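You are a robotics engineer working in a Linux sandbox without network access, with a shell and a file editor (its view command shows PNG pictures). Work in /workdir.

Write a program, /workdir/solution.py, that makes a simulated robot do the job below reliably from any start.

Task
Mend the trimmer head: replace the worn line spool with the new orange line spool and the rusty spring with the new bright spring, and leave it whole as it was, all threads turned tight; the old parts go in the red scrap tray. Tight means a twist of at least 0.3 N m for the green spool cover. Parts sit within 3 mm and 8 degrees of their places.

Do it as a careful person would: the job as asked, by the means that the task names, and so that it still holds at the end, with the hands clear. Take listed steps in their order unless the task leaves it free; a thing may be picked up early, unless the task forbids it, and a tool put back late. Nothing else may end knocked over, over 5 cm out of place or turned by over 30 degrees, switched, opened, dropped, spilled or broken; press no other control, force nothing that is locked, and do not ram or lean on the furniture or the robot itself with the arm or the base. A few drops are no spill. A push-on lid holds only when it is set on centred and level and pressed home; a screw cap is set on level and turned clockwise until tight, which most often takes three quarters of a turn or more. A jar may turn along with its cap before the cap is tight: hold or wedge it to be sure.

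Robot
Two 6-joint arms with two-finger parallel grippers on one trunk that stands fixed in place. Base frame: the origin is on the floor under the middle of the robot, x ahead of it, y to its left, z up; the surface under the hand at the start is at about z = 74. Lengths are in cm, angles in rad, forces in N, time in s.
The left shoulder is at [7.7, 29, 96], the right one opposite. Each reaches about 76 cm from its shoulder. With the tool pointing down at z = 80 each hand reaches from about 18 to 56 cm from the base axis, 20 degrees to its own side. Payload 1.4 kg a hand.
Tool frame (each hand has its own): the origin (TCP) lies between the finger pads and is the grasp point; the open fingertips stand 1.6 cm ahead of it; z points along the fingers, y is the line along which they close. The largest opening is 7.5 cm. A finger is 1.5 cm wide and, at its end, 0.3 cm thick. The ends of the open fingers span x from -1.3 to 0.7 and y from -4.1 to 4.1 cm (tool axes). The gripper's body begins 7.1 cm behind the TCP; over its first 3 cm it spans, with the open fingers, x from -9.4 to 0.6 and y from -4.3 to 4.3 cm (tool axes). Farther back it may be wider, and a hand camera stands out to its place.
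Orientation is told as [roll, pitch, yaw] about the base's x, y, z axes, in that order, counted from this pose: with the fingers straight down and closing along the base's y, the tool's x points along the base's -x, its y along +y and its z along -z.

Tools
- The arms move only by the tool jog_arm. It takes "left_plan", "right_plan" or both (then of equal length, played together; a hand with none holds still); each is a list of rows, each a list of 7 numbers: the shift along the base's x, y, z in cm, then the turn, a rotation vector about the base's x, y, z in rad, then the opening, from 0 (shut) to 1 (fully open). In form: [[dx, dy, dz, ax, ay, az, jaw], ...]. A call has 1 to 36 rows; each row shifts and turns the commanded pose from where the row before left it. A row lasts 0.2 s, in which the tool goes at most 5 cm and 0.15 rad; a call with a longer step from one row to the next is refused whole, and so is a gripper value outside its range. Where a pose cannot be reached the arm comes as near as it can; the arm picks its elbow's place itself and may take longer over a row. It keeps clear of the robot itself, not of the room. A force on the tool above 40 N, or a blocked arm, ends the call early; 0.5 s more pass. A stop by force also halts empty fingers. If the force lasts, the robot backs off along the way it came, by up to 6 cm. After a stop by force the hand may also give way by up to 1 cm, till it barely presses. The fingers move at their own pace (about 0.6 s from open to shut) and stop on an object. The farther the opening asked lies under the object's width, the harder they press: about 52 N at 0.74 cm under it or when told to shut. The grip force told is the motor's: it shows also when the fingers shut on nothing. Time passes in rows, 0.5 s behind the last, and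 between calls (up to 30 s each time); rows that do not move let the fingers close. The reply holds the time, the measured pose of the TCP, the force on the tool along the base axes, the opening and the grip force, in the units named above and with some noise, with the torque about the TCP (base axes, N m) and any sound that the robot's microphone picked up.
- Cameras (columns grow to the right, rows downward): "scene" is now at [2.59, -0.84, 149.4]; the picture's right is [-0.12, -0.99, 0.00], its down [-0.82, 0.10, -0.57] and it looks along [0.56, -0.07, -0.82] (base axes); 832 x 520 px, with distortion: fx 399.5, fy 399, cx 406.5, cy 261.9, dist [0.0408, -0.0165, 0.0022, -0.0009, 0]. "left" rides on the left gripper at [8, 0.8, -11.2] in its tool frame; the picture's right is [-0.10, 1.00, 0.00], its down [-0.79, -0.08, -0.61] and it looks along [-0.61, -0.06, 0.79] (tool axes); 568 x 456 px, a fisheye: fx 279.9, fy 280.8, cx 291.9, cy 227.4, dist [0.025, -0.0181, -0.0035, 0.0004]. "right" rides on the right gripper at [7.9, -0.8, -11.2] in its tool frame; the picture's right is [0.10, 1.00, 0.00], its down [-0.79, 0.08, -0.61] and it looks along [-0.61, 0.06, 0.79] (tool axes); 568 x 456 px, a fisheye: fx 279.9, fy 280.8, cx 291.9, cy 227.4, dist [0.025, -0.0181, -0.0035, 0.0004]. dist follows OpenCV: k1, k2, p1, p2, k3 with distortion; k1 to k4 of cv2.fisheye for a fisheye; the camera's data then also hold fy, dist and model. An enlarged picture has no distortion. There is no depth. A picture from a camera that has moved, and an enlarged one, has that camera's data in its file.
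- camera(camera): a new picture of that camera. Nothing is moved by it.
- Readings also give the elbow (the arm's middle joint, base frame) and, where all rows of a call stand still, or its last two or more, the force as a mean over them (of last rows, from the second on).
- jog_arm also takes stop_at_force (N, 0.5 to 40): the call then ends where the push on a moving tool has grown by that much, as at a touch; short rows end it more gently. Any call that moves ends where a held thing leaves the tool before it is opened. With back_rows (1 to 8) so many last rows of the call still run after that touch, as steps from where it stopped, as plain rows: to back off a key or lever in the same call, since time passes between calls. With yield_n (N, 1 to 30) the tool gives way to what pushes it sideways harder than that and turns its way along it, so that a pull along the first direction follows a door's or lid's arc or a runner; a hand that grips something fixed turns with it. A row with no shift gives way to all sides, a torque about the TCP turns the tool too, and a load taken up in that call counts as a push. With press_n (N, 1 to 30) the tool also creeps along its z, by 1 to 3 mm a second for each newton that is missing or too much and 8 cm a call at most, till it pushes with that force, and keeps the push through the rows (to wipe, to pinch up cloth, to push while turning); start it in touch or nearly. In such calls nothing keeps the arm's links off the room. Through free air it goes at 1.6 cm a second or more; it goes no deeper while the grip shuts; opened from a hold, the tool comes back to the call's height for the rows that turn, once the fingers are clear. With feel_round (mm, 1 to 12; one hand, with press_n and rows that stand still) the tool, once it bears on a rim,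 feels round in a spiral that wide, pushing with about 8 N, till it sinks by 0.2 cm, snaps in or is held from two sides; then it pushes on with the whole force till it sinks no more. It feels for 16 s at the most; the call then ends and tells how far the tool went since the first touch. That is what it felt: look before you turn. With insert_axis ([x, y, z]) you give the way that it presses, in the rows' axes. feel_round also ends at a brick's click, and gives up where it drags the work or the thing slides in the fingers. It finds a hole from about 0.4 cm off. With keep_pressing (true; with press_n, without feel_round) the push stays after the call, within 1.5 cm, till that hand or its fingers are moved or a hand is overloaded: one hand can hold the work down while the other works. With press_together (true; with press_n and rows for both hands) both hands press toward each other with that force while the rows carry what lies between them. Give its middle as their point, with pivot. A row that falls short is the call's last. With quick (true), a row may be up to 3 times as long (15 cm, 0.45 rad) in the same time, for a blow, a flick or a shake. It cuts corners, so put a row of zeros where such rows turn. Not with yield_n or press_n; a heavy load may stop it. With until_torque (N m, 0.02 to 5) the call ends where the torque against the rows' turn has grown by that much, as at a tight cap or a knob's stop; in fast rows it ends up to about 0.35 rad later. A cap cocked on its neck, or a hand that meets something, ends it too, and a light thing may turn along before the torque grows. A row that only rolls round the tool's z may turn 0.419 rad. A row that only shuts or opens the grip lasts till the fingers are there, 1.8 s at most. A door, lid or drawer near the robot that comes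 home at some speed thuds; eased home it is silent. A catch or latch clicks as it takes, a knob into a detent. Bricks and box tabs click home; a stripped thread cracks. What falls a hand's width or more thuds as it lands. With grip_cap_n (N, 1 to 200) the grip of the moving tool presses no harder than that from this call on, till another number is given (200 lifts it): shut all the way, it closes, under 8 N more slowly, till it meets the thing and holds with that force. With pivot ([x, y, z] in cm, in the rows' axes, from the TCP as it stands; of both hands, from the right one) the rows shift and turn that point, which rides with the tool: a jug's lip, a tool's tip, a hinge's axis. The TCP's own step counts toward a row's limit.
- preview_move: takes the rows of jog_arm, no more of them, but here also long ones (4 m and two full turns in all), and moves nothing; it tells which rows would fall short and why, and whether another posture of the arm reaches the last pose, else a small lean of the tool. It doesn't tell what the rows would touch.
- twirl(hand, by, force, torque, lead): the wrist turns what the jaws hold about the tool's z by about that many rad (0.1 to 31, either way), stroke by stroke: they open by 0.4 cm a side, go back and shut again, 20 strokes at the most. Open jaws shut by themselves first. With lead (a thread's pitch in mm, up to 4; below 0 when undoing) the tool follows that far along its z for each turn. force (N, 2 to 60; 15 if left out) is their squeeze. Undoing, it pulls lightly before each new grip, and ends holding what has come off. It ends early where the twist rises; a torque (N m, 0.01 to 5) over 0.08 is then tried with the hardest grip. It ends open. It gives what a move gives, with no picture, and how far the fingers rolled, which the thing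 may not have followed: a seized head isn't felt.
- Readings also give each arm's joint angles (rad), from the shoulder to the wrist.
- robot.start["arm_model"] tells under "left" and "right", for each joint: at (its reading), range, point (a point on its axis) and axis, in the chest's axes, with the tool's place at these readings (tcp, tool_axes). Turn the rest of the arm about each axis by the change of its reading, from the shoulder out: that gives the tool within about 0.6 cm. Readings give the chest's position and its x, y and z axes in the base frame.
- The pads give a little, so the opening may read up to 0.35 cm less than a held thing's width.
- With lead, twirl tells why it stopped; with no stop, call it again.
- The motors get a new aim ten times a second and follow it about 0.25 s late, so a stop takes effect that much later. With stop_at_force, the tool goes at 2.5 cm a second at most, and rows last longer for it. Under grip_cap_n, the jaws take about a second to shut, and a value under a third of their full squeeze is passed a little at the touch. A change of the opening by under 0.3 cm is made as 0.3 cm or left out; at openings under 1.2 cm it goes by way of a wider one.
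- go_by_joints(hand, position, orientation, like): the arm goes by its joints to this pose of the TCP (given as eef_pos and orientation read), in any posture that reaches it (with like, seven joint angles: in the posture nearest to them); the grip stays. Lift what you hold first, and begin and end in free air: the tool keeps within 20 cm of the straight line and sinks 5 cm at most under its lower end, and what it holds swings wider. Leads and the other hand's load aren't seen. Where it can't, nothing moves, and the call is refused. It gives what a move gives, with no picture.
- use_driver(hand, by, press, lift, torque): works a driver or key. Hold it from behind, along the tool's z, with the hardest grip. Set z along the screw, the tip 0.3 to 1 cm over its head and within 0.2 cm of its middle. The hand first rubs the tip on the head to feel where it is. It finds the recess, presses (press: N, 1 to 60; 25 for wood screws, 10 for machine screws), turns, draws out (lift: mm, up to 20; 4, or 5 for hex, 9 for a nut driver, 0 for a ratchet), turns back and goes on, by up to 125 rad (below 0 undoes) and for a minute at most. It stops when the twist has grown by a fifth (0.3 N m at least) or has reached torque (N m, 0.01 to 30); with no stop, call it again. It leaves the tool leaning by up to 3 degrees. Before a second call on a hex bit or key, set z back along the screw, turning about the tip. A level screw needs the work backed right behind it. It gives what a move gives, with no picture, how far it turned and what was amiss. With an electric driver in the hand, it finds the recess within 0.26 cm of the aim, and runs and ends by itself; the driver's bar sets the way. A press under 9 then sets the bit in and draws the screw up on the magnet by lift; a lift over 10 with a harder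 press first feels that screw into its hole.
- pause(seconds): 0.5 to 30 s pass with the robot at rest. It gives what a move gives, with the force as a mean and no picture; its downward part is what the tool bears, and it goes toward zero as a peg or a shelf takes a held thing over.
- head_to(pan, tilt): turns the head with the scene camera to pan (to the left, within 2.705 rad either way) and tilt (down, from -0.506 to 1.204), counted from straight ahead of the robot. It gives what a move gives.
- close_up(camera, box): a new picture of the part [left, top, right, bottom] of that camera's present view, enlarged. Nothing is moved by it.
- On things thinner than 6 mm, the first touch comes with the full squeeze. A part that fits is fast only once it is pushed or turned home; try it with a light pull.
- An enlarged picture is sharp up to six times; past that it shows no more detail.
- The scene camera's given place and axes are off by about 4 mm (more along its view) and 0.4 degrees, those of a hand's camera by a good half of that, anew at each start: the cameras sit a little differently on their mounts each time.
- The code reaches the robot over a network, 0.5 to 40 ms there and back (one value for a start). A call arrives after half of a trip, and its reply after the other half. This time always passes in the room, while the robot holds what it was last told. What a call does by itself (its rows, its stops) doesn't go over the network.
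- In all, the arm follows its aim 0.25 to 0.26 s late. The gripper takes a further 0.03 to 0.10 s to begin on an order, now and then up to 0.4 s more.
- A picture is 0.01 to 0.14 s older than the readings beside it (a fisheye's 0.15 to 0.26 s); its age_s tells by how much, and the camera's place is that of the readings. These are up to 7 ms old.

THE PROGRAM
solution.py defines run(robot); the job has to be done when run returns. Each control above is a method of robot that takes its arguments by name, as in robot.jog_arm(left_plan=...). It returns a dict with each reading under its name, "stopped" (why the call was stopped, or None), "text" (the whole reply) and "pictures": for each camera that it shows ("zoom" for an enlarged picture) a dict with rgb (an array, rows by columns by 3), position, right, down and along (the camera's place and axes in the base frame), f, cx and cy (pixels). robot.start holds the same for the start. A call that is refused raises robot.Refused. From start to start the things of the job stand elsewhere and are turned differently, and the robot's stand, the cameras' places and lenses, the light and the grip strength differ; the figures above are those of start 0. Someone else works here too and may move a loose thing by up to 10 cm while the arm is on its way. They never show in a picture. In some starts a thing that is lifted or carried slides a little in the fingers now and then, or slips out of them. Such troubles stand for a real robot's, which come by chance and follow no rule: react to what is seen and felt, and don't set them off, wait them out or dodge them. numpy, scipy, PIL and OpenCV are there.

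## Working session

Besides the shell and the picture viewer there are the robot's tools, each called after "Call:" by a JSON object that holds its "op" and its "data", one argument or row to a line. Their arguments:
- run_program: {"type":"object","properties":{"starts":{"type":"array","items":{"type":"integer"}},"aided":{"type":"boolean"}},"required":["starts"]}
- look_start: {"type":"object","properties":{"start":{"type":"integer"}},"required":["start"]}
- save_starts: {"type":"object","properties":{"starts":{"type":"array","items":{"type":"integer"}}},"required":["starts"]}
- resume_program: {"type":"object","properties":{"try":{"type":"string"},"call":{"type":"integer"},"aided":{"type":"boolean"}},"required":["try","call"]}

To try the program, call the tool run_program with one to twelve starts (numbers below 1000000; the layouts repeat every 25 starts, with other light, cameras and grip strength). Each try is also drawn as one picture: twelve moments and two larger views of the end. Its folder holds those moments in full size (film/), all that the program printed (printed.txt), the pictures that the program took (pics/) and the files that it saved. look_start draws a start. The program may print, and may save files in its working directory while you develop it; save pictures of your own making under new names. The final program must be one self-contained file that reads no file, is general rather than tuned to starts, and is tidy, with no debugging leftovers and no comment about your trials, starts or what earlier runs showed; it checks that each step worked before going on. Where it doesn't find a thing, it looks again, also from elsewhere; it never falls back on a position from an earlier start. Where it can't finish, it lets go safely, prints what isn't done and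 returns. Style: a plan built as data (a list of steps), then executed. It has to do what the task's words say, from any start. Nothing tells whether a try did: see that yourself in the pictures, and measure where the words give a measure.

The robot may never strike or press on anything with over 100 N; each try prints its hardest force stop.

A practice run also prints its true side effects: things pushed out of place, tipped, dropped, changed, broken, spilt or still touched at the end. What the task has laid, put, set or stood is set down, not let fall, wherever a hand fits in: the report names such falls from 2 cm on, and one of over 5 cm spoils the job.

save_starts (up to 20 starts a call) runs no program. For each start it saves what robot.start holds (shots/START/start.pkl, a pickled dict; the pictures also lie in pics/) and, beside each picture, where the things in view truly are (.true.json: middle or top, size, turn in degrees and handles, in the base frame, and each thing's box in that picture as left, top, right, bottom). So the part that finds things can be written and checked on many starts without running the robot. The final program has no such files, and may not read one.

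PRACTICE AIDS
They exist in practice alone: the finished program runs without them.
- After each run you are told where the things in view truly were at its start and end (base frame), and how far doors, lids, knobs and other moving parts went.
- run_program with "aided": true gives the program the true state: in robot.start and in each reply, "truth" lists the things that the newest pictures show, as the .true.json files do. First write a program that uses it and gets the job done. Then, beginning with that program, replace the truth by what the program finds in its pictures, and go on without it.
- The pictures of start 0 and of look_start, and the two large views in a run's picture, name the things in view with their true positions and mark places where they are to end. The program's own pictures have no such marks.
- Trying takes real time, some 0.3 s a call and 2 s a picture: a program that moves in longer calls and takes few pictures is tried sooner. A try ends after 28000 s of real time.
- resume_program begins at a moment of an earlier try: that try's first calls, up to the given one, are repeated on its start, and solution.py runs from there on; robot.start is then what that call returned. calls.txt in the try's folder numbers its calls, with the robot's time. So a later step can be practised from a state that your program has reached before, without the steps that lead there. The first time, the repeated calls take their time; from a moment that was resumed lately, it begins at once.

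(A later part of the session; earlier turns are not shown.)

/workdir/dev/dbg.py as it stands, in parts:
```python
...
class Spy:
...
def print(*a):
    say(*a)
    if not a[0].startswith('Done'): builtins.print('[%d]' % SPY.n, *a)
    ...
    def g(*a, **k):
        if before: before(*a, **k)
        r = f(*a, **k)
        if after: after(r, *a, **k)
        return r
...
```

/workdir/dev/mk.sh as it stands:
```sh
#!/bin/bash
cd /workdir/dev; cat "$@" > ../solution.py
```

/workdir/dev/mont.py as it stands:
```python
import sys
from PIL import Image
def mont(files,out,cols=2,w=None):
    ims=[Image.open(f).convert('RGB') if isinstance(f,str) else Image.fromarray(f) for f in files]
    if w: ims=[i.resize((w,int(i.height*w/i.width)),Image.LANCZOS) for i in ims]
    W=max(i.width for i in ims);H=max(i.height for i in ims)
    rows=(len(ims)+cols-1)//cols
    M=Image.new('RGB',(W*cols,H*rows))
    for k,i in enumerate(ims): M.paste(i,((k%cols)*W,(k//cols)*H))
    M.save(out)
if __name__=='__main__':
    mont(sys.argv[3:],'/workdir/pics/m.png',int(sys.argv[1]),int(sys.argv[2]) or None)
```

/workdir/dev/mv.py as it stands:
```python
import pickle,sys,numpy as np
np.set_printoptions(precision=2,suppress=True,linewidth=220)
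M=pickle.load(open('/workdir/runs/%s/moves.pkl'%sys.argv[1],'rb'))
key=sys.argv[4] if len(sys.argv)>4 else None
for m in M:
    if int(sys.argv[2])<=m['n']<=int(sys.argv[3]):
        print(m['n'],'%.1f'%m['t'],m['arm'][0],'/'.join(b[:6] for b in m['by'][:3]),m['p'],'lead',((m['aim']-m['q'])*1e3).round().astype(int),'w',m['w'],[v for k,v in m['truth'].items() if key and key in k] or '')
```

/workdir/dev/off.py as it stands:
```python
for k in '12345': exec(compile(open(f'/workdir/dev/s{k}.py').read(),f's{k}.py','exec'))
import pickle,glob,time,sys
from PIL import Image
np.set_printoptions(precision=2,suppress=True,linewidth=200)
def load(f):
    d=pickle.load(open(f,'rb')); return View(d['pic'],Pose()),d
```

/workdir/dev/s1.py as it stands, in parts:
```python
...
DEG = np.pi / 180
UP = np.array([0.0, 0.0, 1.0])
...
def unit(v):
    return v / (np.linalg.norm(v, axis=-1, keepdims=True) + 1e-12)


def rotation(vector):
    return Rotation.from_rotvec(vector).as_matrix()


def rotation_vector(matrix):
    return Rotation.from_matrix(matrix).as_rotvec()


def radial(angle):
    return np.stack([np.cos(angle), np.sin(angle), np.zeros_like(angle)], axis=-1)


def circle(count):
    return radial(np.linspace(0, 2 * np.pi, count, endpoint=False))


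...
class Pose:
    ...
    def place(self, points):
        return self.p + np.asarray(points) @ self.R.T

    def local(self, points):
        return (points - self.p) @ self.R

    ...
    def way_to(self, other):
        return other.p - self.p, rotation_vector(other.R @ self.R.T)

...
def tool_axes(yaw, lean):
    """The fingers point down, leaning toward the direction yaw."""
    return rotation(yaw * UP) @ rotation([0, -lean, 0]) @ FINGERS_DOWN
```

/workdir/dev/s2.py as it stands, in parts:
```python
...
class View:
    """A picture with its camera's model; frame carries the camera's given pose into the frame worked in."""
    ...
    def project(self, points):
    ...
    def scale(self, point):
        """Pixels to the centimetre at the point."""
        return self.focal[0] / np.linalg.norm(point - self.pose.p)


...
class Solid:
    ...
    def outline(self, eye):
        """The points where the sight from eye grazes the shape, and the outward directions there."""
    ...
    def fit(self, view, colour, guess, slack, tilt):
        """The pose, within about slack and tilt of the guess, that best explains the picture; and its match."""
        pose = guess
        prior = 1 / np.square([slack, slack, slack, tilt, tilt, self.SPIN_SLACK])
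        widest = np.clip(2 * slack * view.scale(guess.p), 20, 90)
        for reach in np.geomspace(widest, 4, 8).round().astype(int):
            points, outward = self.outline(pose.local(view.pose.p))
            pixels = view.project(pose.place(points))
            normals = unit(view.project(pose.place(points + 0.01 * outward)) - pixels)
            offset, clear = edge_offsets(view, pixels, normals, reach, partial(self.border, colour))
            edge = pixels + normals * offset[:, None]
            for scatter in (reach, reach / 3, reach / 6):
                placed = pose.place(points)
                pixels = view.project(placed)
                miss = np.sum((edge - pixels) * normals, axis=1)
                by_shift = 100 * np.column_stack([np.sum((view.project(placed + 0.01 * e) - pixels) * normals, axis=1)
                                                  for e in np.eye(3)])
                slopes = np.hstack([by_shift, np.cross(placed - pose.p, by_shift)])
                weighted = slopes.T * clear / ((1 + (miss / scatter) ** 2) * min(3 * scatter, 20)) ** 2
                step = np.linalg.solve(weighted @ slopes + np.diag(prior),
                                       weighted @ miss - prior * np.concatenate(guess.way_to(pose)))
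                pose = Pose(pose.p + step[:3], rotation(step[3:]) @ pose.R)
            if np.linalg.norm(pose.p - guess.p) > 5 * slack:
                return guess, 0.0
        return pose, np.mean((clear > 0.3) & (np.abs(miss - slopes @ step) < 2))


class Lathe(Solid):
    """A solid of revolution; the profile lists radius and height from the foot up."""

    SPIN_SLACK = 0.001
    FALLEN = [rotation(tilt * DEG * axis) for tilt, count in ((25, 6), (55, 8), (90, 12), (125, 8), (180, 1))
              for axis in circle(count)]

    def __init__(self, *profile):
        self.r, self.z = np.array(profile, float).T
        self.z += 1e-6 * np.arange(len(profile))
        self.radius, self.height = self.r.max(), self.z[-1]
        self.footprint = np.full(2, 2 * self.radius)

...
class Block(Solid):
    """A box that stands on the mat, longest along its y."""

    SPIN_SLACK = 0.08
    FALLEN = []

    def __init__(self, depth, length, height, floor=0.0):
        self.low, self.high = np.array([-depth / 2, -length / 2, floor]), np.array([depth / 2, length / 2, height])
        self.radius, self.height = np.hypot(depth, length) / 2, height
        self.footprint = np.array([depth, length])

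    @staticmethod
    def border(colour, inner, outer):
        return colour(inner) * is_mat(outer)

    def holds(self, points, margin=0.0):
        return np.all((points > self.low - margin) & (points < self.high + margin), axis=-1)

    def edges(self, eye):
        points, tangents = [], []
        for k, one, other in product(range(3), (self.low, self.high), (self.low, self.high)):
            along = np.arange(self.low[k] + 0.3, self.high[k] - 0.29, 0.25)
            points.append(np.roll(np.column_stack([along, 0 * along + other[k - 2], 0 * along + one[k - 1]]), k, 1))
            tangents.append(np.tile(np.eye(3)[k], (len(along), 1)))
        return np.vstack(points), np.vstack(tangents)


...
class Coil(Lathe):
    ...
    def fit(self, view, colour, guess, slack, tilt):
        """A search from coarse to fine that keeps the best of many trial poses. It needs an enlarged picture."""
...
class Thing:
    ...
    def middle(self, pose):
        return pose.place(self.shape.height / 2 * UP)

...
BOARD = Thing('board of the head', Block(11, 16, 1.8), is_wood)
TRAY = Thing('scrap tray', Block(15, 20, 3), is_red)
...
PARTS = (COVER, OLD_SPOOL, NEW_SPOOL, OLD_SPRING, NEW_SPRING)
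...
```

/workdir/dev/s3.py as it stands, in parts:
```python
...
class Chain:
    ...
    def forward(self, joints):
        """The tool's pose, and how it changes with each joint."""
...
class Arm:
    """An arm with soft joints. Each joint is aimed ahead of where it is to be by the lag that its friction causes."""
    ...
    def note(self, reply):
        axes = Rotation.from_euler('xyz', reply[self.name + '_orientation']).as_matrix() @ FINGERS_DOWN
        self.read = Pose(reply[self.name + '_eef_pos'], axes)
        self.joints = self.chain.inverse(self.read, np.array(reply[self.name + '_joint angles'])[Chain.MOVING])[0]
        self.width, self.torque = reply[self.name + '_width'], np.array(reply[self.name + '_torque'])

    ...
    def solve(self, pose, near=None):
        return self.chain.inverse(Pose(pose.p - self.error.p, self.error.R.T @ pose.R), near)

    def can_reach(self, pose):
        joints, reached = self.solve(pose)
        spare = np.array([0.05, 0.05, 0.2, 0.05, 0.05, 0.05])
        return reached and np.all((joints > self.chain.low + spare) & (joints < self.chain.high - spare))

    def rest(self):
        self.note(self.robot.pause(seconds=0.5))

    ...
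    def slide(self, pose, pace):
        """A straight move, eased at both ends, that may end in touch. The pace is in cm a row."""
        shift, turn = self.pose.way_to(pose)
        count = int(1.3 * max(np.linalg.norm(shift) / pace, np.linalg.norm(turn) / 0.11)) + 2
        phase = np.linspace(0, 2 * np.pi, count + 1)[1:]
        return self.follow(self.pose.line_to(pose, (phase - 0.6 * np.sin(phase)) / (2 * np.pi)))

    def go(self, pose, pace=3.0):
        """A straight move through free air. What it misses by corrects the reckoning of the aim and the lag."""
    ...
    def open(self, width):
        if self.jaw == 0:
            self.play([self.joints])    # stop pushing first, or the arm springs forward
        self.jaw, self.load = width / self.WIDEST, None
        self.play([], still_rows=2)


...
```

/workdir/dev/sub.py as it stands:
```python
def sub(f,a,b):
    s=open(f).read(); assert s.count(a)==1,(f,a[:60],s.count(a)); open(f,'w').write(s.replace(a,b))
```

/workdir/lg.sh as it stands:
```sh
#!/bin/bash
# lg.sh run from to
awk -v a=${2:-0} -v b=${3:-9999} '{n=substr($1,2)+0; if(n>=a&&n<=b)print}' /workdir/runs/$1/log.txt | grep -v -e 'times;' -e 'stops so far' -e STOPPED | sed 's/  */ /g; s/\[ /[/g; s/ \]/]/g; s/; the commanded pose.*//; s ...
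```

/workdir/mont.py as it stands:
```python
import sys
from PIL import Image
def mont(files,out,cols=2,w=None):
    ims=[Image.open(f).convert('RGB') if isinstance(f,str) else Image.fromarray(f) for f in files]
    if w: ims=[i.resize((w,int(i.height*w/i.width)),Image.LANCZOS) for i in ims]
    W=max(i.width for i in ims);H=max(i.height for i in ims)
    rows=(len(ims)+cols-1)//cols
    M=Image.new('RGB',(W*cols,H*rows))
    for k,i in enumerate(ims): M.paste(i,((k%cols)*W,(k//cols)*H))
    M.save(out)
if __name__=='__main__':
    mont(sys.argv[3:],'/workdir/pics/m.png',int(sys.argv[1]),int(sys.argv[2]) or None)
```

```bash
cd /workdir && python3 dev/mv.py 024_start7 0 58 | grep ' l ' | sed 's/  */ /g; s/follow\///' | cut -c1-150; ./lg.sh 024_start7 25 36 | cut -c1-130
```

```text
1 1.1 l let_go/carry_/run [33.28 21.21 97.93] lead [ 1 0 1 0 0 -1] w 7.5 
3 5.8 l slide/go [19.91 47.15 99.62] lead [ -6 11 -15 14 -13 -14] w 7.5 
4 7.1 l slide/go [ 20.22 46.76 100.46] lead [ 2 -7 -10 12 -1 -5] w 7.5 
20 18.3 l let_go/carry_/run [ 20.24 46.75 100.55] lead [ 1 -13 -9 11 -3 -7] w 7.5 
24 20.4 l open/take_c/unscre [ 20.24 46.75 100.56] lead [ 2 -13 -9 11 -2 -6] w 7.5 
25 26.4 l slide/go [49.46 3.53 86.31] lead [ 4 20 -7 6 4 -10] w 7.5 
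26 27.4 l carrie/pictur/close_ [49.47 3.53 86.32] lead [ 6 21 -9 8 0 -9] w 7.5 
28 28.4 l carrie/close_/take_b [49.47 3.52 86.33] lead [ 5 21 -9 8 0 -10] w 7.5 
30 30.7 l slide/go [49.7 3.89 82.73] lead [ -5 22 -14 14 -10 -10] w 7.5 
31 34.8 l slide/go [50.82 3.63 81.65] lead [ -6 1 -13 65 -18 -12] w 7.5 
32 35.9 l carrie/close_/take_b [50.83 3.64 81.65] lead [ -6 12 -13 50 -11 -8] w 7.5 
34 37.8 l slide/go [49.49 4.31 81.88] lead [ 12 -49 77 -88 13 17] w 7.48 
35 38.7 l settle/take_c/unscre [49.83 3.6 81.62] lead [ 5 -14 37 -51 13 10] w 7.5 
36 39.6 l settle/take_c/unscre [49.81 3.72 81.66] lead [ -1 -15 14 -22 16 12] w 7.5 
37 40.6 l settle/take_c/unscre [49.88 3.92 81.7 ] lead [ -3 -26 22 -16 15 13] w 7.5 
38 42.5 l grip/take_c/unscre [49.39 4.13 81.99] lead [ -3 -21 25 -43 16 10] w 4.97 
39 44.8 l turn_c/unscre [49.09 4.01 82.12] lead [ 8 -22 9 -13 27 36] w 4.97 
40 47.2 l turn_c/unscre [49.05 4.03 82.3 ] lead [ 12 -26 18 -14 20 22] w 4.97 
41 49.5 l turn_c/unscre [48.95 4.05 82.38] lead [ 12 -28 19 -18 22 20] w 4.97 
42 51.8 l turn_c/unscre [48.79 4.06 82.3 ] lead [ 14 15 -22 19 28 12] w 4.95 
43 54.2 l turn_c/unscre [48.69 4. 82.27] lead [ 13 20 -32 30 27 17] w 4.95 
44 56.5 l turn_c/unscre [48.61 3.99 82.25] lead [ 11 14 -20 19 22 22] w 4.95 
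45 59.0 l slide/unscre [48.62 4.08 82.45] lead [ 9 -43 -28 35 7 -1] w 4.95 
46 60.0 l open/unscre/take_o [48.61 4.04 82.26] lead [-1 -2 -4 5 0 -1] w 4.95 
47 61.1 l open/unscre/take_o [48.45 4.16 82.74] lead [ -1 -3 19 -26 0 -2] w 7.46 
48 62.6 l slide/go [48.66 4.07 85.8 ] lead [ 0 0 38 -31 0 0] w 7.46 
49 63.5 l go/take_c/unscre [48.93 3.91 87.18] lead [ 1 2 49 -31 0 0] w 7.46 
50 64.6 l let_go/carry_/run [48.9 3.92 87.14] lead [ 0 4 43 -28 -1 2] w 7.46 
52 71.5 l slide/go [ 19.96 46.81 100.68] lead [ -8 18 9 -14 -13 -5] w 7.46 
53 72.9 l slide/go [ 20.04 46.81 100.42] lead [ -8 -14 28 -27 -9 15] w 7.46 
56 74.0 l open/take_c/unscre [ 20.06 46.82 100.42] lead [ -8 -13 22 -20 -9 13] w 7.46 
57 79.9 l slide/go [49.6 3.65 86.9 ] lead [ 6 36 -21 19 -8 -9] w 7.46 
58 81.3 l slide/go [49.83 3.89 86.62] lead [ -4 27 -11 15 -3 0] w 7.46 
[29 28s] fit#15 H board m0.46 [51.54 2.2 75.89] d [1.75 -1.46 1.16] ax [0.6 0.3] 
[33 36s] fit#16 H board m0.65 [50.45 2.56 73.99] d [0.74 -1.1 -0.74] ax [-4.1 0.3] 
[33 36s] fit#16 H spool cover m0.71 [49.76 3.76 80.13] d [0. 0.11 0.09] ax [-0.4 -0.1] ([51.0, 3.0, 80.2], -90.0, 0)
```

```bash
cd /workdir/dev && cat > e1.py <<'E'


np.set_printoptions(precision=2, suppress=True, linewidth=220)
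def run(robot):
    arm = Arm(robot, 'left')
    def show(tag): print(tag, arm.read.p, ((arm.aim - arm.joints) * 1e3).round().astype(int))
    P = Pose([45, 22, 88], tool_axes(-0.2, 20 * DEG))
    def probe(tag):
        for d in ([3, 3, -3], [-3, -3, 3], [3, 3, -3], [-3, -3, 3]):
            arm.slide(Pose(P.p + d, P.R), 1.0); arm.rest(); show(tag)
    probe('plain')
    for off in ([0, 0, 1.0], [0.5, 0.5, -1.0]):
        r = robot.jog_arm(left_plan=[off + [0, 0, 0, 1]] + [[0] * 6 + [1]] * 2); arm.note(r); show('off')
        r = robot.go_by_joints(hand='left', position=r['left_eef_pos'], orientation=r['left_orientation'], like=r['left_joint angles'])
        arm.aim = arm.joints; arm.note(r); show('gbj'); print(r['stopped'], r['left_width'])
        probe('after')
E
./mk.sh s1.py s2.py s3.py e1.py
```

```text
(no output)
```

Call:
{"op": "run_program", "data": {
  "starts": [7],
  "aided": true
}}

```text
start 7: the program ran to its end; ended at 66 s after 28 calls; force stops 0; side effects: none; picture: runs/025_start7/film.png
truly, at the start (base frame, cm): bright spring middle [58.3, 29.4, 75.4], turned 130.0 degrees; orange line spool middle [35.1, 37.0, 76.9], turned -112.0 degrees; green spool cover middle [51.0, 3.0, 80.2], turned -90.0 degrees; worn line spool middle [51.0, 3.0, 80.1], turned -90.0 degrees; trimmer scrap top [54.5, -35.0, 74.4], turned -90.0 degrees
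truly, at the end (base frame, cm): bright spring middle [58.3, 29.4, 75.4], turned 130.0 degrees; orange line spool middle [35.1, 37.0, 76.9], turned -112.0 degrees; green spool cover middle [51.0, 3.0, 80.2], turned -90.0 degrees; worn line spool middle [51.0, 3.0, 80.1], turned -90.0 degrees; trimmer scrap top [54.5, -35.0, 74.4], turned -90.0 degrees
plain [47.56 25.28 84.93] [ -3  19  -1 -23 -12 -15]
plain [42.11 19.01 91.51] [  9 -23  10  20  13  15]
plain [47.91 25.17 85.09] [ -4  22 -17 -10 -12 -13]
plain [42.08 18.9  91.45] [  6 -28  15  15  11  11]
off [41.26 19.17 91.69] [  6 -18  17 -25  10  12]
gbj [41.27 19.19 91.61] [ 2 -2  0  1  2  1]
None 7.5
after [47.59 25.   85.06] [ -9  24 -19 -19 -14 -17]
after [42.01 18.95 91.43] [  6 -26  12  15   8   9]
after [47.69 25.05 84.96] [ -9  22 -21 -12 -17 -16]
after [42.14 18.96 91.47] [  6 -30  19  12   9  16]
off [41.72 19.33 90.93] [ 12 -29  -1  17   9  18]
gbj [41.7  19.28 90.91] [-1  0 -1  1  2 -1]
None 7.5
after [47.73 25.12 85.04] [ -6  20 -14 -20 -11 -12]
after [42.13 18.96 91.6 ] [ 10 -25  17  14  17  18]
after [47.57 25.06 84.97] [ -8  24 -24 -14 -13 -18]
after [42.04 18.91 91.53] [  5 -24  13  15   9  12]
```

```bash
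cd /workdir/dev; cat >> off.py <<'E'
import json
THINGS={t.name:t for t in (*PARTS,BOARD,TRAY)}
def fits(run): return pickle.load(open('/workdir/runs/%s/fits.pkl'%run,'rb'))
def view_of(run,f):
    n=glob.glob('/workdir/runs/%s/pics/%03d_*.json'%(run,f['n']))[0]; pic=json.load(open(n)); pic['rgb']=np.array(Image.open(n[:-4]+'png').convert('RGB'))
    v=View(pic,Pose()); v.pose=Pose(*f['view']); return v
def draw(v,thing,poses,name):
    im=np.ascontiguousarray(v.rgb.astype(np.uint8))
    for pose,c in zip(poses,[(255,0,0),(0,255,0),(0,128,255),(255,255,0)]):
        pts=thing.shape.outline(pose.local(v.pose.p))[0]
        for u in v.project(pose.place(pts)): cv2.circle(im,tuple(int(x) for x in u),1,c,-1)
    Image.fromarray(im).save('/workdir/pics/%s.png'%name)
E
cat > t12.py <<'E'
exec(open('off.py').read())
for run in sorted(glob.glob('/workdir/runs/02[24]_*')):
    run=run.split('/')[-1]; o=[]
    F=[f for f in fits(run) if f['thing'].startswith('board')]
    o.append('S %s'%(F[0]['fit'][0]))
    for f in F:
        d=f['fit'][0]-f['guess'][0]
        if f['view'][0][2]<130 and (np.linalg.norm(d)>1 or f['match']<0.5): o.append('%d:m%.2f d%.1f a%.0f'%(f['n'],f['match'],np.linalg.norm(d),np.linalg.norm(rotation_vector(f['fit'][1]@f['guess'][1].T))/DEG))
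    print(run,' | '.join(o))
run='024_start7'; F=fits(run)
f=[f for f in F if f['n']==29][0]; v=view_of(run,f); g=Pose(*f['guess']); p,m=BOARD.shape.fit(v,is_wood,g,1.2,0.07); p2,m2=BOARD.shape.fit(v,is_wood,p,1.2,0.07); print(m,m2,p.p,p2.p,rotation_vector(p2.R@g.R.T)/DEG)
draw(v,BOARD,[g,p,p2],'a')
run='024_start2'; F=fits(run)
f=[f for f in F if f['n']==33]; v=view_of(run,f[0]); print([(x['thing'],x['match']) for x in f])
draw(v,BOARD,[Pose(*f[0]['guess']),Pose(*f[0]['fit'])],'b')
E
timeout 300 python3 t12.py; cd ..; python3 mont.py 2 600 pics/a.png pics/b.png
```

```text
022_start13 S [ 89.28 -17.03  74.  ] | 32:m0.32 d0.7 a4 | 36:m0.56 d1.5 a1 | 192:m0.79 d1.7 a1 | 245:m0.78 d1.7 a2 | 298:m0.44 d2.1 a3
022_start14 S [ 51.51 -17.31  74.32] | 30:m0.79 d1.1 a2
022_start4 S [51.54 13.01 73.3 ] | 31:m0.73 d1.2 a3 | 154:m0.54 d1.1 a2
022_start8 S [51.19  3.81 73.71] | 29:m0.73 d1.5 a3
024_start1 S [51.06  3.06 73.54]
024_start10 S [50.59  3.45 74.17] | 29:m0.72 d1.3 a2 | 164:m0.80 d1.1 a3 | 201:m0.63 d1.6 a2
024_start11 S [51.07  3.03 73.97] | 28:m0.74 d1.2 a2 | 179:m0.82 d1.3 a3 | 217:m0.75 d1.5 a2
024_start12 S [50.46  3.41 73.44] | 29:m0.76 d1.7 a1
024_start15 S [51.32 12.62 73.2 ] | 30:m0.79 d1.0 a3 | 156:m0.59 d1.2 a2
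024_start2 S [50.97  3.55 73.47] | 29:m0.33 d1.7 a2 | 33:m0.41 d1.1 a1 | 44:m0.70 d2.1 a2 | 206:m0.72 d1.3 a2
024_start3 S [51.47  3.09 73.47] | 29:m0.68 d1.6 a3
024_start5 S [51.21  3.33 74.12] | 29:m0.77 d1.2 a3 | 176:m0.67 d1.5 a3 | 213:m0.70 d1.1 a1
024_start6 S [51.3  -6.16 73.73] | 225:m0.59 d1.9 a4 | 364:m0.70 d1.5 a2
024_start7 S [49.76  3.67 73.84] | 29:m0.46 d2.6 a3 | 33:m0.65 d1.5 a4 | 189:m0.70 d2.2 a4
024_start8 S [51.19  3.81 73.7 ] | 28:m0.74 d1.6 a3
024_start9 S [51.32 13.33 73.37] | 153:m0.46 d2.6 a4 | 188:m0.48 d1.6 a4 | 446:m0.56 d1.5 a3Traceback (most recent call last):
  File "/workdir/dev/t12.py", line 11, in <module>
    f=[f for f in F if f['n']==29][0]; v=view_of(run,f); g=Pose(*f['guess']); p,m=BOARD.shape.fit(v,is_wood,g,1.2,0.07); p2,m2=BOARD.shape.fit(v,is_wood,p,1.2,0.07); print(m,m2,p.p,p2.p,rotation_vector(p2.R@g.R.T)/DEG)
                                         ~~~~~~~^^^^^^^
  File "<string>", line 11, in view_of
IndexError: list index out of range
Traceback (most recent call last):
  File "/workdir/mont.py", line 12, in <module>
    mont(sys.argv[3:],'/workdir/pics/m.png',int(sys.argv[1]),int(sys.argv[2]) or None)
    ~~~~^^^^^^^^^^^^^^^^^^^^^^^^^^^^^^^^^^^^^^^^^^^^^^^^^^^^^^^^^^^^^^^^^^^^^^^^^^^^^^
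  File "/workdir/mont.py", line 4, in mont
    ims=[Image.open(f).convert('RGB') if isinstance(f,str) else Image.fromarray(f) for f in files]
         ~~~~~~~~~~^^^
FileNotFoundError: [Errno 2] No such file or directory: 'pics/a.png'
```

View /workdir/pics/m.png

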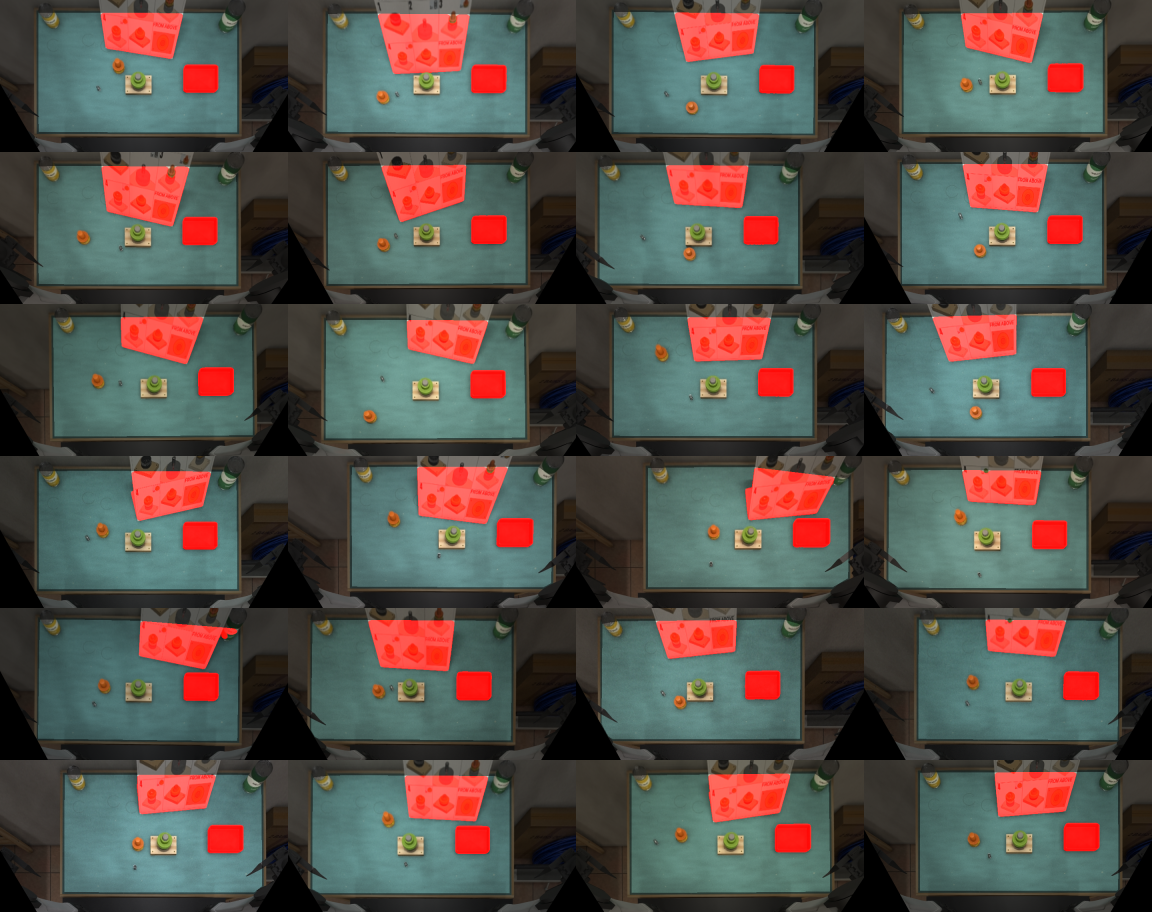

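```bash
cd /workdir; ls runs/024_start7/pics | grep png | tr '\n' ' '; du -sh runs/024_start7; df -h . | tail -1
```

```text
000_left.png 000_right.png 000_scene.png 011_scene.png 012_scene.png 013_zoom.png 014_scene.png 015_zoom.png 016_scene.png 017_zoom.png 018_scene.png 019_zoom.png 020_scene.png 021_zoom.png 024_zoom.png 025_scene.png 030_left.png 032_zoom.png 037_zoom.png 064_zoom.png 065_scene.png 071_zoom.png 076_zoom.png 102_zoom.png 121_zoom.png 142_zoom.png 161_zoom.png 180_zoom.png 194_zoom.png 196_left.png 207_zoom.png 210_zoom.png 211_zoom.png 212_zoom.png 213_zoom.png 214_zoom.png 215_scene.png 219_right.png 221_zoom.png 224_zoom.png 240_zoom.png 242_right.png 251_zoom.png 252_zoom.png 255_zoom.png 256_zoom.png 257_zoom.png 258_zoom.png 259_zoom.png 260_scene.png 265_zoom.png 268_zoom.png 280_zoom.png 282_right.png 291_zoom.png 292_zoom.png 295_zoom.png 296_zoom.png 297_zoom.png 298_scene.png 303_zoom.png 308_zoom.png 309_scene.png 310_zoom.png 311_zoom.png 312_zoom.png 313_scene.png 318_zoom.png 321_zoom.png 331_zoom.png 333_zoom.png 342_zoom.png 344_zoom.png 353_zoom.png 356_zoom.png 357_zoom.png 358_scene.png 362_zoom.png 365_zoom.png 372_zoom.png 374_zoom.png 381_zoom.png 383_zoom.png 391_zoom.png 393_zoom.png 400_zoom.png 402_zoom.png 413_zoom.png 416_zoom.png 417_scene.png 422_zoom.png 425_zoom.png 434_zoom.png 437_zoom.png 445_zoom.png 447_zoom.png 454_zoom.png 459_zoom.png 463_zoom.png 484_zoom.png 509_zoom.png 513_zoom.png 517_zoom.png 538_zoom.png 562_zoom.png 584_zoom.png 601_zoom.png 607_zoom.png 608_zoom.png 609_zoom.png 610_zoom.png 54M	runs/024_start7
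/dev/vda        252G  2.9G   79G   4% /
```

```bash
cd /workdir/dev && python3 - <<'E'
from sub import sub
sub('off.py',"n=glob.glob('/workdir/runs/%s/pics/%03d_*.json'%(run,f['n']))[0];","n=[x for x in sorted(glob.glob('/workdir/runs/%s/pics/*.json'%run),key=lambda x:int(x.split('/')[-1].split('_')[0])) if '/000_' not in x][f['k']-1];")
sub('t12.py',"    print(run,' | '.join(o))\n","")
E
timeout 300 python3 t12.py && cd .. && python3 mont.py 2 600 pics/a.png pics/b.png
```

```text
0.45662100456621 0.7181818181818181 [51.53  2.2  74.99] [51.84  1.38 74.38] [-0.04 -3.51 -2.34]
[('board of the head', np.float64(0.41284403669724773)), ('spool cover', np.float64(0.7687074829931972))]
```

View /workdir/pics/m.png

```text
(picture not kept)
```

```bash
cd /workdir/dev && python3 - <<'E'
from sub import sub
sub('s2.py','''        pose = guess
        prior = 1 / np.square([slack, slack, slack, tilt, tilt, self.SPIN_SLACK])
        widest = np.clip(2 * slack * view.scale(guess.p), 20, 90)
        for reach in np.geomspace(widest, 4, 8).round().astype(int):
''','''        pose = guess
        prior = 1 / np.square([slack, slack, slack, tilt, tilt, self.SPIN_SLACK])
        widest = np.clip(WID[0] * slack * view.scale(guess.p), 20, WID[1])
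        for reach in np.r_[[widest] * WID[2], np.geomspace(widest, 4, 8)].round().astype(int):
''')
E
cat > t12.py <<'E'
exec(open('off.py').read())
rng=np.random.default_rng(0); cases=[]
for run in sorted(glob.glob('/workdir/runs/02[24]_*')):
    run=run.split('/')[-1]
    F=[f for f in fits(run) if f['thing'].startswith('board') and f['view'][0][2]<130]
    for f in [F[0],F[1],F[len(F)//3+1],F[len(F)//2+1],F[-2]]:
        v=view_of(run,f); WID=(2,90,1); p=Pose(*f['fit'])
        for k in range(3): p,m=BOARD.shape.fit(v,is_wood,p,1.5,0.07)
        G=[Pose(*f['guess'])]+[Pose(p.p+unit(rng.normal(size=3)*[1,1,.5])*2.7,rotation(unit(rng.normal(size=3))*4*DEG)@p.R) for k in range(3)]
        cases.append((run,f,p,m,G))
print('ref low',[(c[0],c[1]['n'],round(c[3],2)) for c in cases if c[3]<0.54])
for WID in ((2,90,0),(3,160,2),(5,220,2)):
    bad=[];t=time.time()
    for run,f,p,m,G in cases:
        v=view_of(run,f)
        for k,g in enumerate(G):
            q,mq=BOARD.shape.fit(v,is_wood,g,1.2,0.07)
            e=np.linalg.norm(q.place(7*UP)-p.place(7*UP))
            if e>0.2: bad.append((run[4:],f['n'],k,round(float(e),1),round(float(mq),2)))
    print(WID,len(bad),'of',4*len(cases),'%.0fs'%(time.time()-t),bad[:8])
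E
timeout 570 python3 t12.py
```

```text
ref low [('022_start13', 311, np.float64(0.53)), ('022_start4', 35, np.float64(0.52)), ('024_start3', 33, np.float64(0.5)), ('024_start9', 33, np.float64(0.51))]
(2, 90, 0) 160 of 320 30s [('start13', 32, 0, 1.9, 0.32), ('start13', 32, 3, 3.8, 0.17), ('start13', 36, 0, 0.2, 0.56), ('start13', 36, 1, 0.6, 0.43), ('start13', 36, 2, 1.2, 0.26), ('start13', 36, 3, 3.3, 0.17), ('start13', 311, 1, 1.5, 0.23), ('start13', 311, 2, 2.2, 0.28)]
(3, 160, 2) 22 of 320 42s [('start13', 36, 0, 0.2, 0.55), ('start13', 36, 2, 0.3, 0.49), ('start13', 36, 3, 0.2, 0.55), ('start13', 496, 2, 2.6, 0.23), ('start4', 35, 1, 3.3, 0.28), ('start4', 35, 3, 2.1, 0.34), ('start4', 467, 1, 0.3, 0.68), ('start8', 33, 1, 4.0, 0.37)]
(5, 220, 2) 3 of 320 48s [('start13', 36, 2, 0.3, 0.46), ('start13', 36, 3, 0.2, 0.55), ('start4', 467, 1, 0.3, 0.67)]
```

```bash
cd /workdir/dev && python3 - <<'E'
from sub import sub
sub('s2.py','''np.clip(WID[0] * slack * view.scale(guess.p), 20, WID[1])
        for reach in np.r_[[widest] * WID[2], np.geomspace(widest, 4, 8)].round().astype(int):''','''np.clip(self.SEARCH * slack * view.scale(guess.p), 20, 220)
        for reach in np.r_[widest, widest, np.geomspace(widest, 4, 8)].round().astype(int):''')
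sub('s2.py','    SPIN_SLACK = 0.001\n','    SEARCH, SPIN_SLACK = 2, 0.001\n')
sub('s2.py','    SPIN_SLACK = 0.08\n','    SEARCH, SPIN_SLACK = 5, 0.08\n')
E
cd ..; ./lg.sh 024_start7 265 271 | cut -c1-140; ./lg.sh 024_start8 273 274 | cut -c1-140;  python3 dev/mv.py 024_start15 218 223 | sed 's/  */ /g; s/follow\///' | cut -c1-150; python3 dev/mv.py 024_start15 270 276 orange| sed 's/  */ /g; s/follow\///' | cut -c1-150; cd dev; cat > t13.py <<'E'
exec(open('off.py').read())
from collections import defaultdict
S=defaultdict(list)
for run in sorted(glob.glob('/workdir/runs/02[24]_*')):
    run=run.split('/')[-1]; seen=set()
    for f in fits(run):
        key=(f['k'],f['thing'])
        if key in seen: continue
        seen.add(key); th=THINGS[f['thing']]
        tr=f['truth']; g=th.middle(Pose(*f['guess']))
        if tr and np.linalg.norm(g-tr[0])>3: continue
        where='seat' if abs(f['guess'][0][2]-74-getattr(th,'seat',99))<1 and abs(g[0]-51)<1.5 else ''
        S[(f['thing'],'S' if f['view'][0][2]>130 else 'H%.1f'%f['slack'],where if f['view'][0][2]>130 else '')].append((f['match'],np.linalg.norm(f['fit'][0]-f['guess'][0])))
for k in sorted(S):
    a=np.array(S[k]); print(k,len(a),'match',np.percentile(a[:,0],[0,10,50]),'dmax %.1f'%a[:,1].max())
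E
timeout 100 python3 t13.py
```

```text
[266 422s] fit#58 H bright sprin m0.02 [56.91 31.53 75.12] d [-0.09 1.35 -0.11] ax [-0.2 -0.4] ([53.2, 32.4, 75.4], 129.0, 0)
[266 422s] Trouble in "set the bright spring on its post": the left hand does not see the bright spring where it was
[271 431s] fit#59 S bright sprin m0.01 [57.1 29.69 75.05] d [0.09 -0.5 -0.19] ax [0.2 0.1] ([53.2, 32.4, 75.4], 129.0, 0)
[271 431s] fit#59 S bright sprin m0.19 [53.92 34.57 72.67] d [-3.07 4.38 -2.57] ax [-0.3 0.1] ([53.2, 32.4, 75.4], 129.0, 0)
[274 436s] fit#64 H orange spool m0.01 [72.48 35.57 76.63] d [0.02 -0.03 0.04] ax [-0. 0.] ([70.5, 28.9, 76.9], -41.0, 0)
[274 436s] Trouble in "set the orange spool over the spring": the left hand does not see the orange spool where it was
220 368.8 l open/pick/bring [ 20.06 46.83 100.54] lead [-6 7 4 -9 8 -5] w 3.6 
222 372.4 l let_go/carry_/run [25.67 29.62 88.63] lead [ 1 0 -1 23 -3 -3] w 3.6 
223 373.4 r let_go/carry_/run [ 20.35 -46.84 100.1 ] lead [-12 12 -7 9 12 -13] w 3.57 
270 436.6 l open/pick/bring [ 20.28 46.93 100.23] lead [-12 -9 16 -13 -2 -13] w 6.0 [([65.0, 29.5, 76.9], -96.0, 0)]
271 442.4 l slide/go [65.28 28.69 83.19] lead [ 3 43 -42 31 -17 -10] w 6.0 [([65.0, 29.5, 76.9], -96.0, 0)]
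272 443.7 l slide/go [65.47 29.56 83.11] lead [ -6 35 -26 27 -17 4] w 6.0 [([65.0, 29.5, 76.9], -96.0, 0)]
273 444.7 l carrie/close_/sight [65.47 29.57 83.1 ] lead [ -8 30 -24 23 -17 4] w 6.0 [([65.0, 29.5, 76.9], -96.0, 0)]
275 447.1 l slide/go [64.66 30.22 77.84] lead [ -8 -28 -9 -4 7 -6] w 6.0 [([65.0, 29.5, 76.9], -96.0, 0)]
276 448.1 l go/pick/bring [64.67 30.13 77.74] lead [-2 -3 3 -1 0 0] w 6.0 [([65.0, 29.5, 76.9], -96.0, 0)]
('board of the head', 'H1.2', '') 430 match [0.32 0.56 0.69] dmax 2.6
('board of the head', 'S', '') 17 match [0.   0.79 0.85] dmax 0.9
('bright spring', 'H0.4', '') 15 match [0.37 0.38 0.4 ] dmax 0.4
('bright spring', 'H0.5', '') 41 match [0.38 0.41 0.43] dmax 0.9
('bright spring', 'H0.9', '') 15 match [0.33 0.35 0.38] dmax 2.0
('bright spring', 'S', '') 69 match [0.35 0.37 0.38] dmax 1.5
('bright spring', 'S', 'seat') 15 match [0.38 0.39 0.4 ] dmax 0.6
('orange spool', 'H0.4', '') 15 match [0.77 0.79 0.89] dmax 0.4
('orange spool', 'H0.5', '') 41 match [0.57 0.66 0.72] dmax 0.6
('orange spool', 'H0.9', '') 17 match [0.88 0.88 0.92] dmax 2.4
('orange spool', 'S', '') 87 match [0.84 0.87 0.91] dmax 1.5
('orange spool', 'S', 'seat') 15 match [0.39 0.41 0.46] dmax 0.3
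('rusty spring', 'H0.5', '') 15 match [0.42 0.43 0.46] dmax 0.6
('rusty spring', 'S', '') 30 match [0.37 0.37 0.38] dmax 0.5
('rusty spring', 'S', 'seat') 20 match [0.39 0.39 0.4 ] dmax 0.4
('scrap tray', 'H1.2', '') 31 match [0.47 0.54 0.73] dmax 2.4
('scrap tray', 'S', '') 98 match [0.45 0.51 0.62] dmax 0.8
('spool cover', 'H0.4', '') 15 match [0.92 0.94 0.97] dmax 0.3
('spool cover', 'H0.5', '') 258 match [0.71 0.79 0.85] dmax 1.2
('spool cover', 'H0.9', '') 15 match [0.95 0.97 0.97] dmax 1.4
('spool cover', 'S', '') 108 match [0.66 0.67 0.85] dmax 1.2
('spool cover', 'S', 'seat') 70 match [0.96 0.97 0.99] dmax 1.1
('worn spool', 'H0.5', '') 16 match [0.6  0.63 0.69] dmax 0.9
('worn spool', 'S', '') 31 match [0.68 0.76 0.81] dmax 0.8
('worn spool', 'S', 'seat') 16 match [0.57 0.59 0.6 ] dmax 0.4
```

```bash
cd /workdir/dev && cat > t12.py <<'E'
exec(open('off.py').read())
run='024_start7'; F=[f for f in fits(run) if f['thing']=='scrap tray']
f=F[0]; v=view_of(run,f); draw(v,TRAY,[Pose(*f['fit'])],'a'); print(f['match'])
f=[f for f in F if f['view'][0][2]<130][0]; v=view_of(run,f); draw(v,TRAY,[Pose(*f['fit'])],'b'); print(f['match'])
E
timeout 100 python3 t12.py && cd .. && python3 mont.py 2 640 pics/a.png pics/b.png
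```

```text
0.4486301369863014
0.726027397260274
```

View /workdir/pics/m.png

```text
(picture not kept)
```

```bash
cd /workdir/dev && cat > e1.py <<'E'


def run(robot):
    arm = Arm(robot, 'left'); arm.go(arm.parking); shown = set()
    for bearing in (-75, -40, 0, 40):
        for yaw, lean in ((0, 0), (0, 20), (0, 40), (0, -30), (90, -40), (-90, -40)):
            o = []
            for r in (15, 18, 21, 24, 28, 32):
                pose = Pose(arm.base + r * radial(bearing * DEG) + 80 * UP, tool_axes((bearing + yaw) * DEG, lean * DEG))
                if not arm.can_reach(pose): o.append('-'); continue
                q = arm.solve(pose)[0]; P = [arm.chain.forward(arm.aim + k * (q - arm.aim))[0] for k in np.linspace(0, 1, 6)]
                rep = robot.preview_move(left_plan=[np.concatenate(a.way_to(b)).tolist() + [1] for a, b in zip(P, P[1:])])
                t = rep['text']; key = ''.join(c for c in t if c.isalpha())[:60]
                if key not in shown: shown.add(key); print(repr(t[:400]), list(rep))
                o.append('B' if 'body' in t else 'x' if 'short by' in t else 'o')
            print(bearing, yaw, lean, ''.join(o))
E
./mk.sh s1.py s2.py s3.py e1.py
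```

```text
(no output)
```

Call:
{"op": "run_program", "data": {
  "starts": [7],
  "aided": true
}}

```text
start 7: the program ran to its end; ended at 6 s after 125 calls; force stops 0; side effects: none; picture: runs/026_start7/film.png
truly, at the start (base frame, cm): bright spring middle [58.3, 29.4, 75.4], turned 130.0 degrees; orange line spool middle [35.1, 37.0, 76.9], turned -112.0 degrees; green spool cover middle [51.0, 3.0, 80.2], turned -90.0 degrees; worn line spool middle [51.0, 3.0, 80.1], turned -90.0 degrees; trimmer scrap top [54.5, -35.0, 74.4], turned -90.0 degrees
truly, at the end (base frame, cm): bright spring middle [58.3, 29.4, 75.4], turned 130.0 degrees; orange line spool middle [35.1, 37.0, 76.9], turned -112.0 degrees; green spool cover middle [51.0, 3.0, 80.2], turned -90.0 degrees; worn line spool middle [51.0, 3.0, 80.1], turned -90.0 degrees; trimmer scrap top [54.5, -35.0, 74.4], turned -90.0 degrees
"left hand would fall short: row 4, 5 (row 4: the arm would meet the robot's body; short by 3.1 cm and 0.14 rad; no clear posture reaches the last pose from here)" ['stopped', 'text', 'left hand would fall short', 'truth', 'pictures']
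'left hand would fall short: row 5 (row 5: the arm would meet the other arm; short by 10.3 cm and 0.401 rad; no clear posture reaches the last pose from here)' ['stopped', 'text', 'left hand would fall short', 'truth', 'pictures']
-75 0 0 BBBxxx
-75 0 20 -BBBBx
-75 0 40 ----BB
-75 0 -30 BBxxxx
-75 90 -40 BBBBBB
-75 -90 -40 BBBxxx
'every row is in reach' ['stopped', 'text', 'every row is in reach', 'truth', 'pictures']
-40 0 0 BBoooo
-40 0 20 -BBooo
-40 0 40 ----Bo
-40 0 -30 BBoooo
-40 90 -40 BBoooo
-40 -90 -40 BBBBxx
0 0 0 Booooo
0 0 20 -Boooo
0 0 40 ----oo
0 0 -30 oooooo
0 90 -40 Booooo
0 -90 -40 Booooo
40 0 0 Booooo
40 0 20 -Boooo
40 0 40 ----Bo
40 0 -30 Booooo
40 90 -40 BBBooo
40 -90 -40 BBoooo
```

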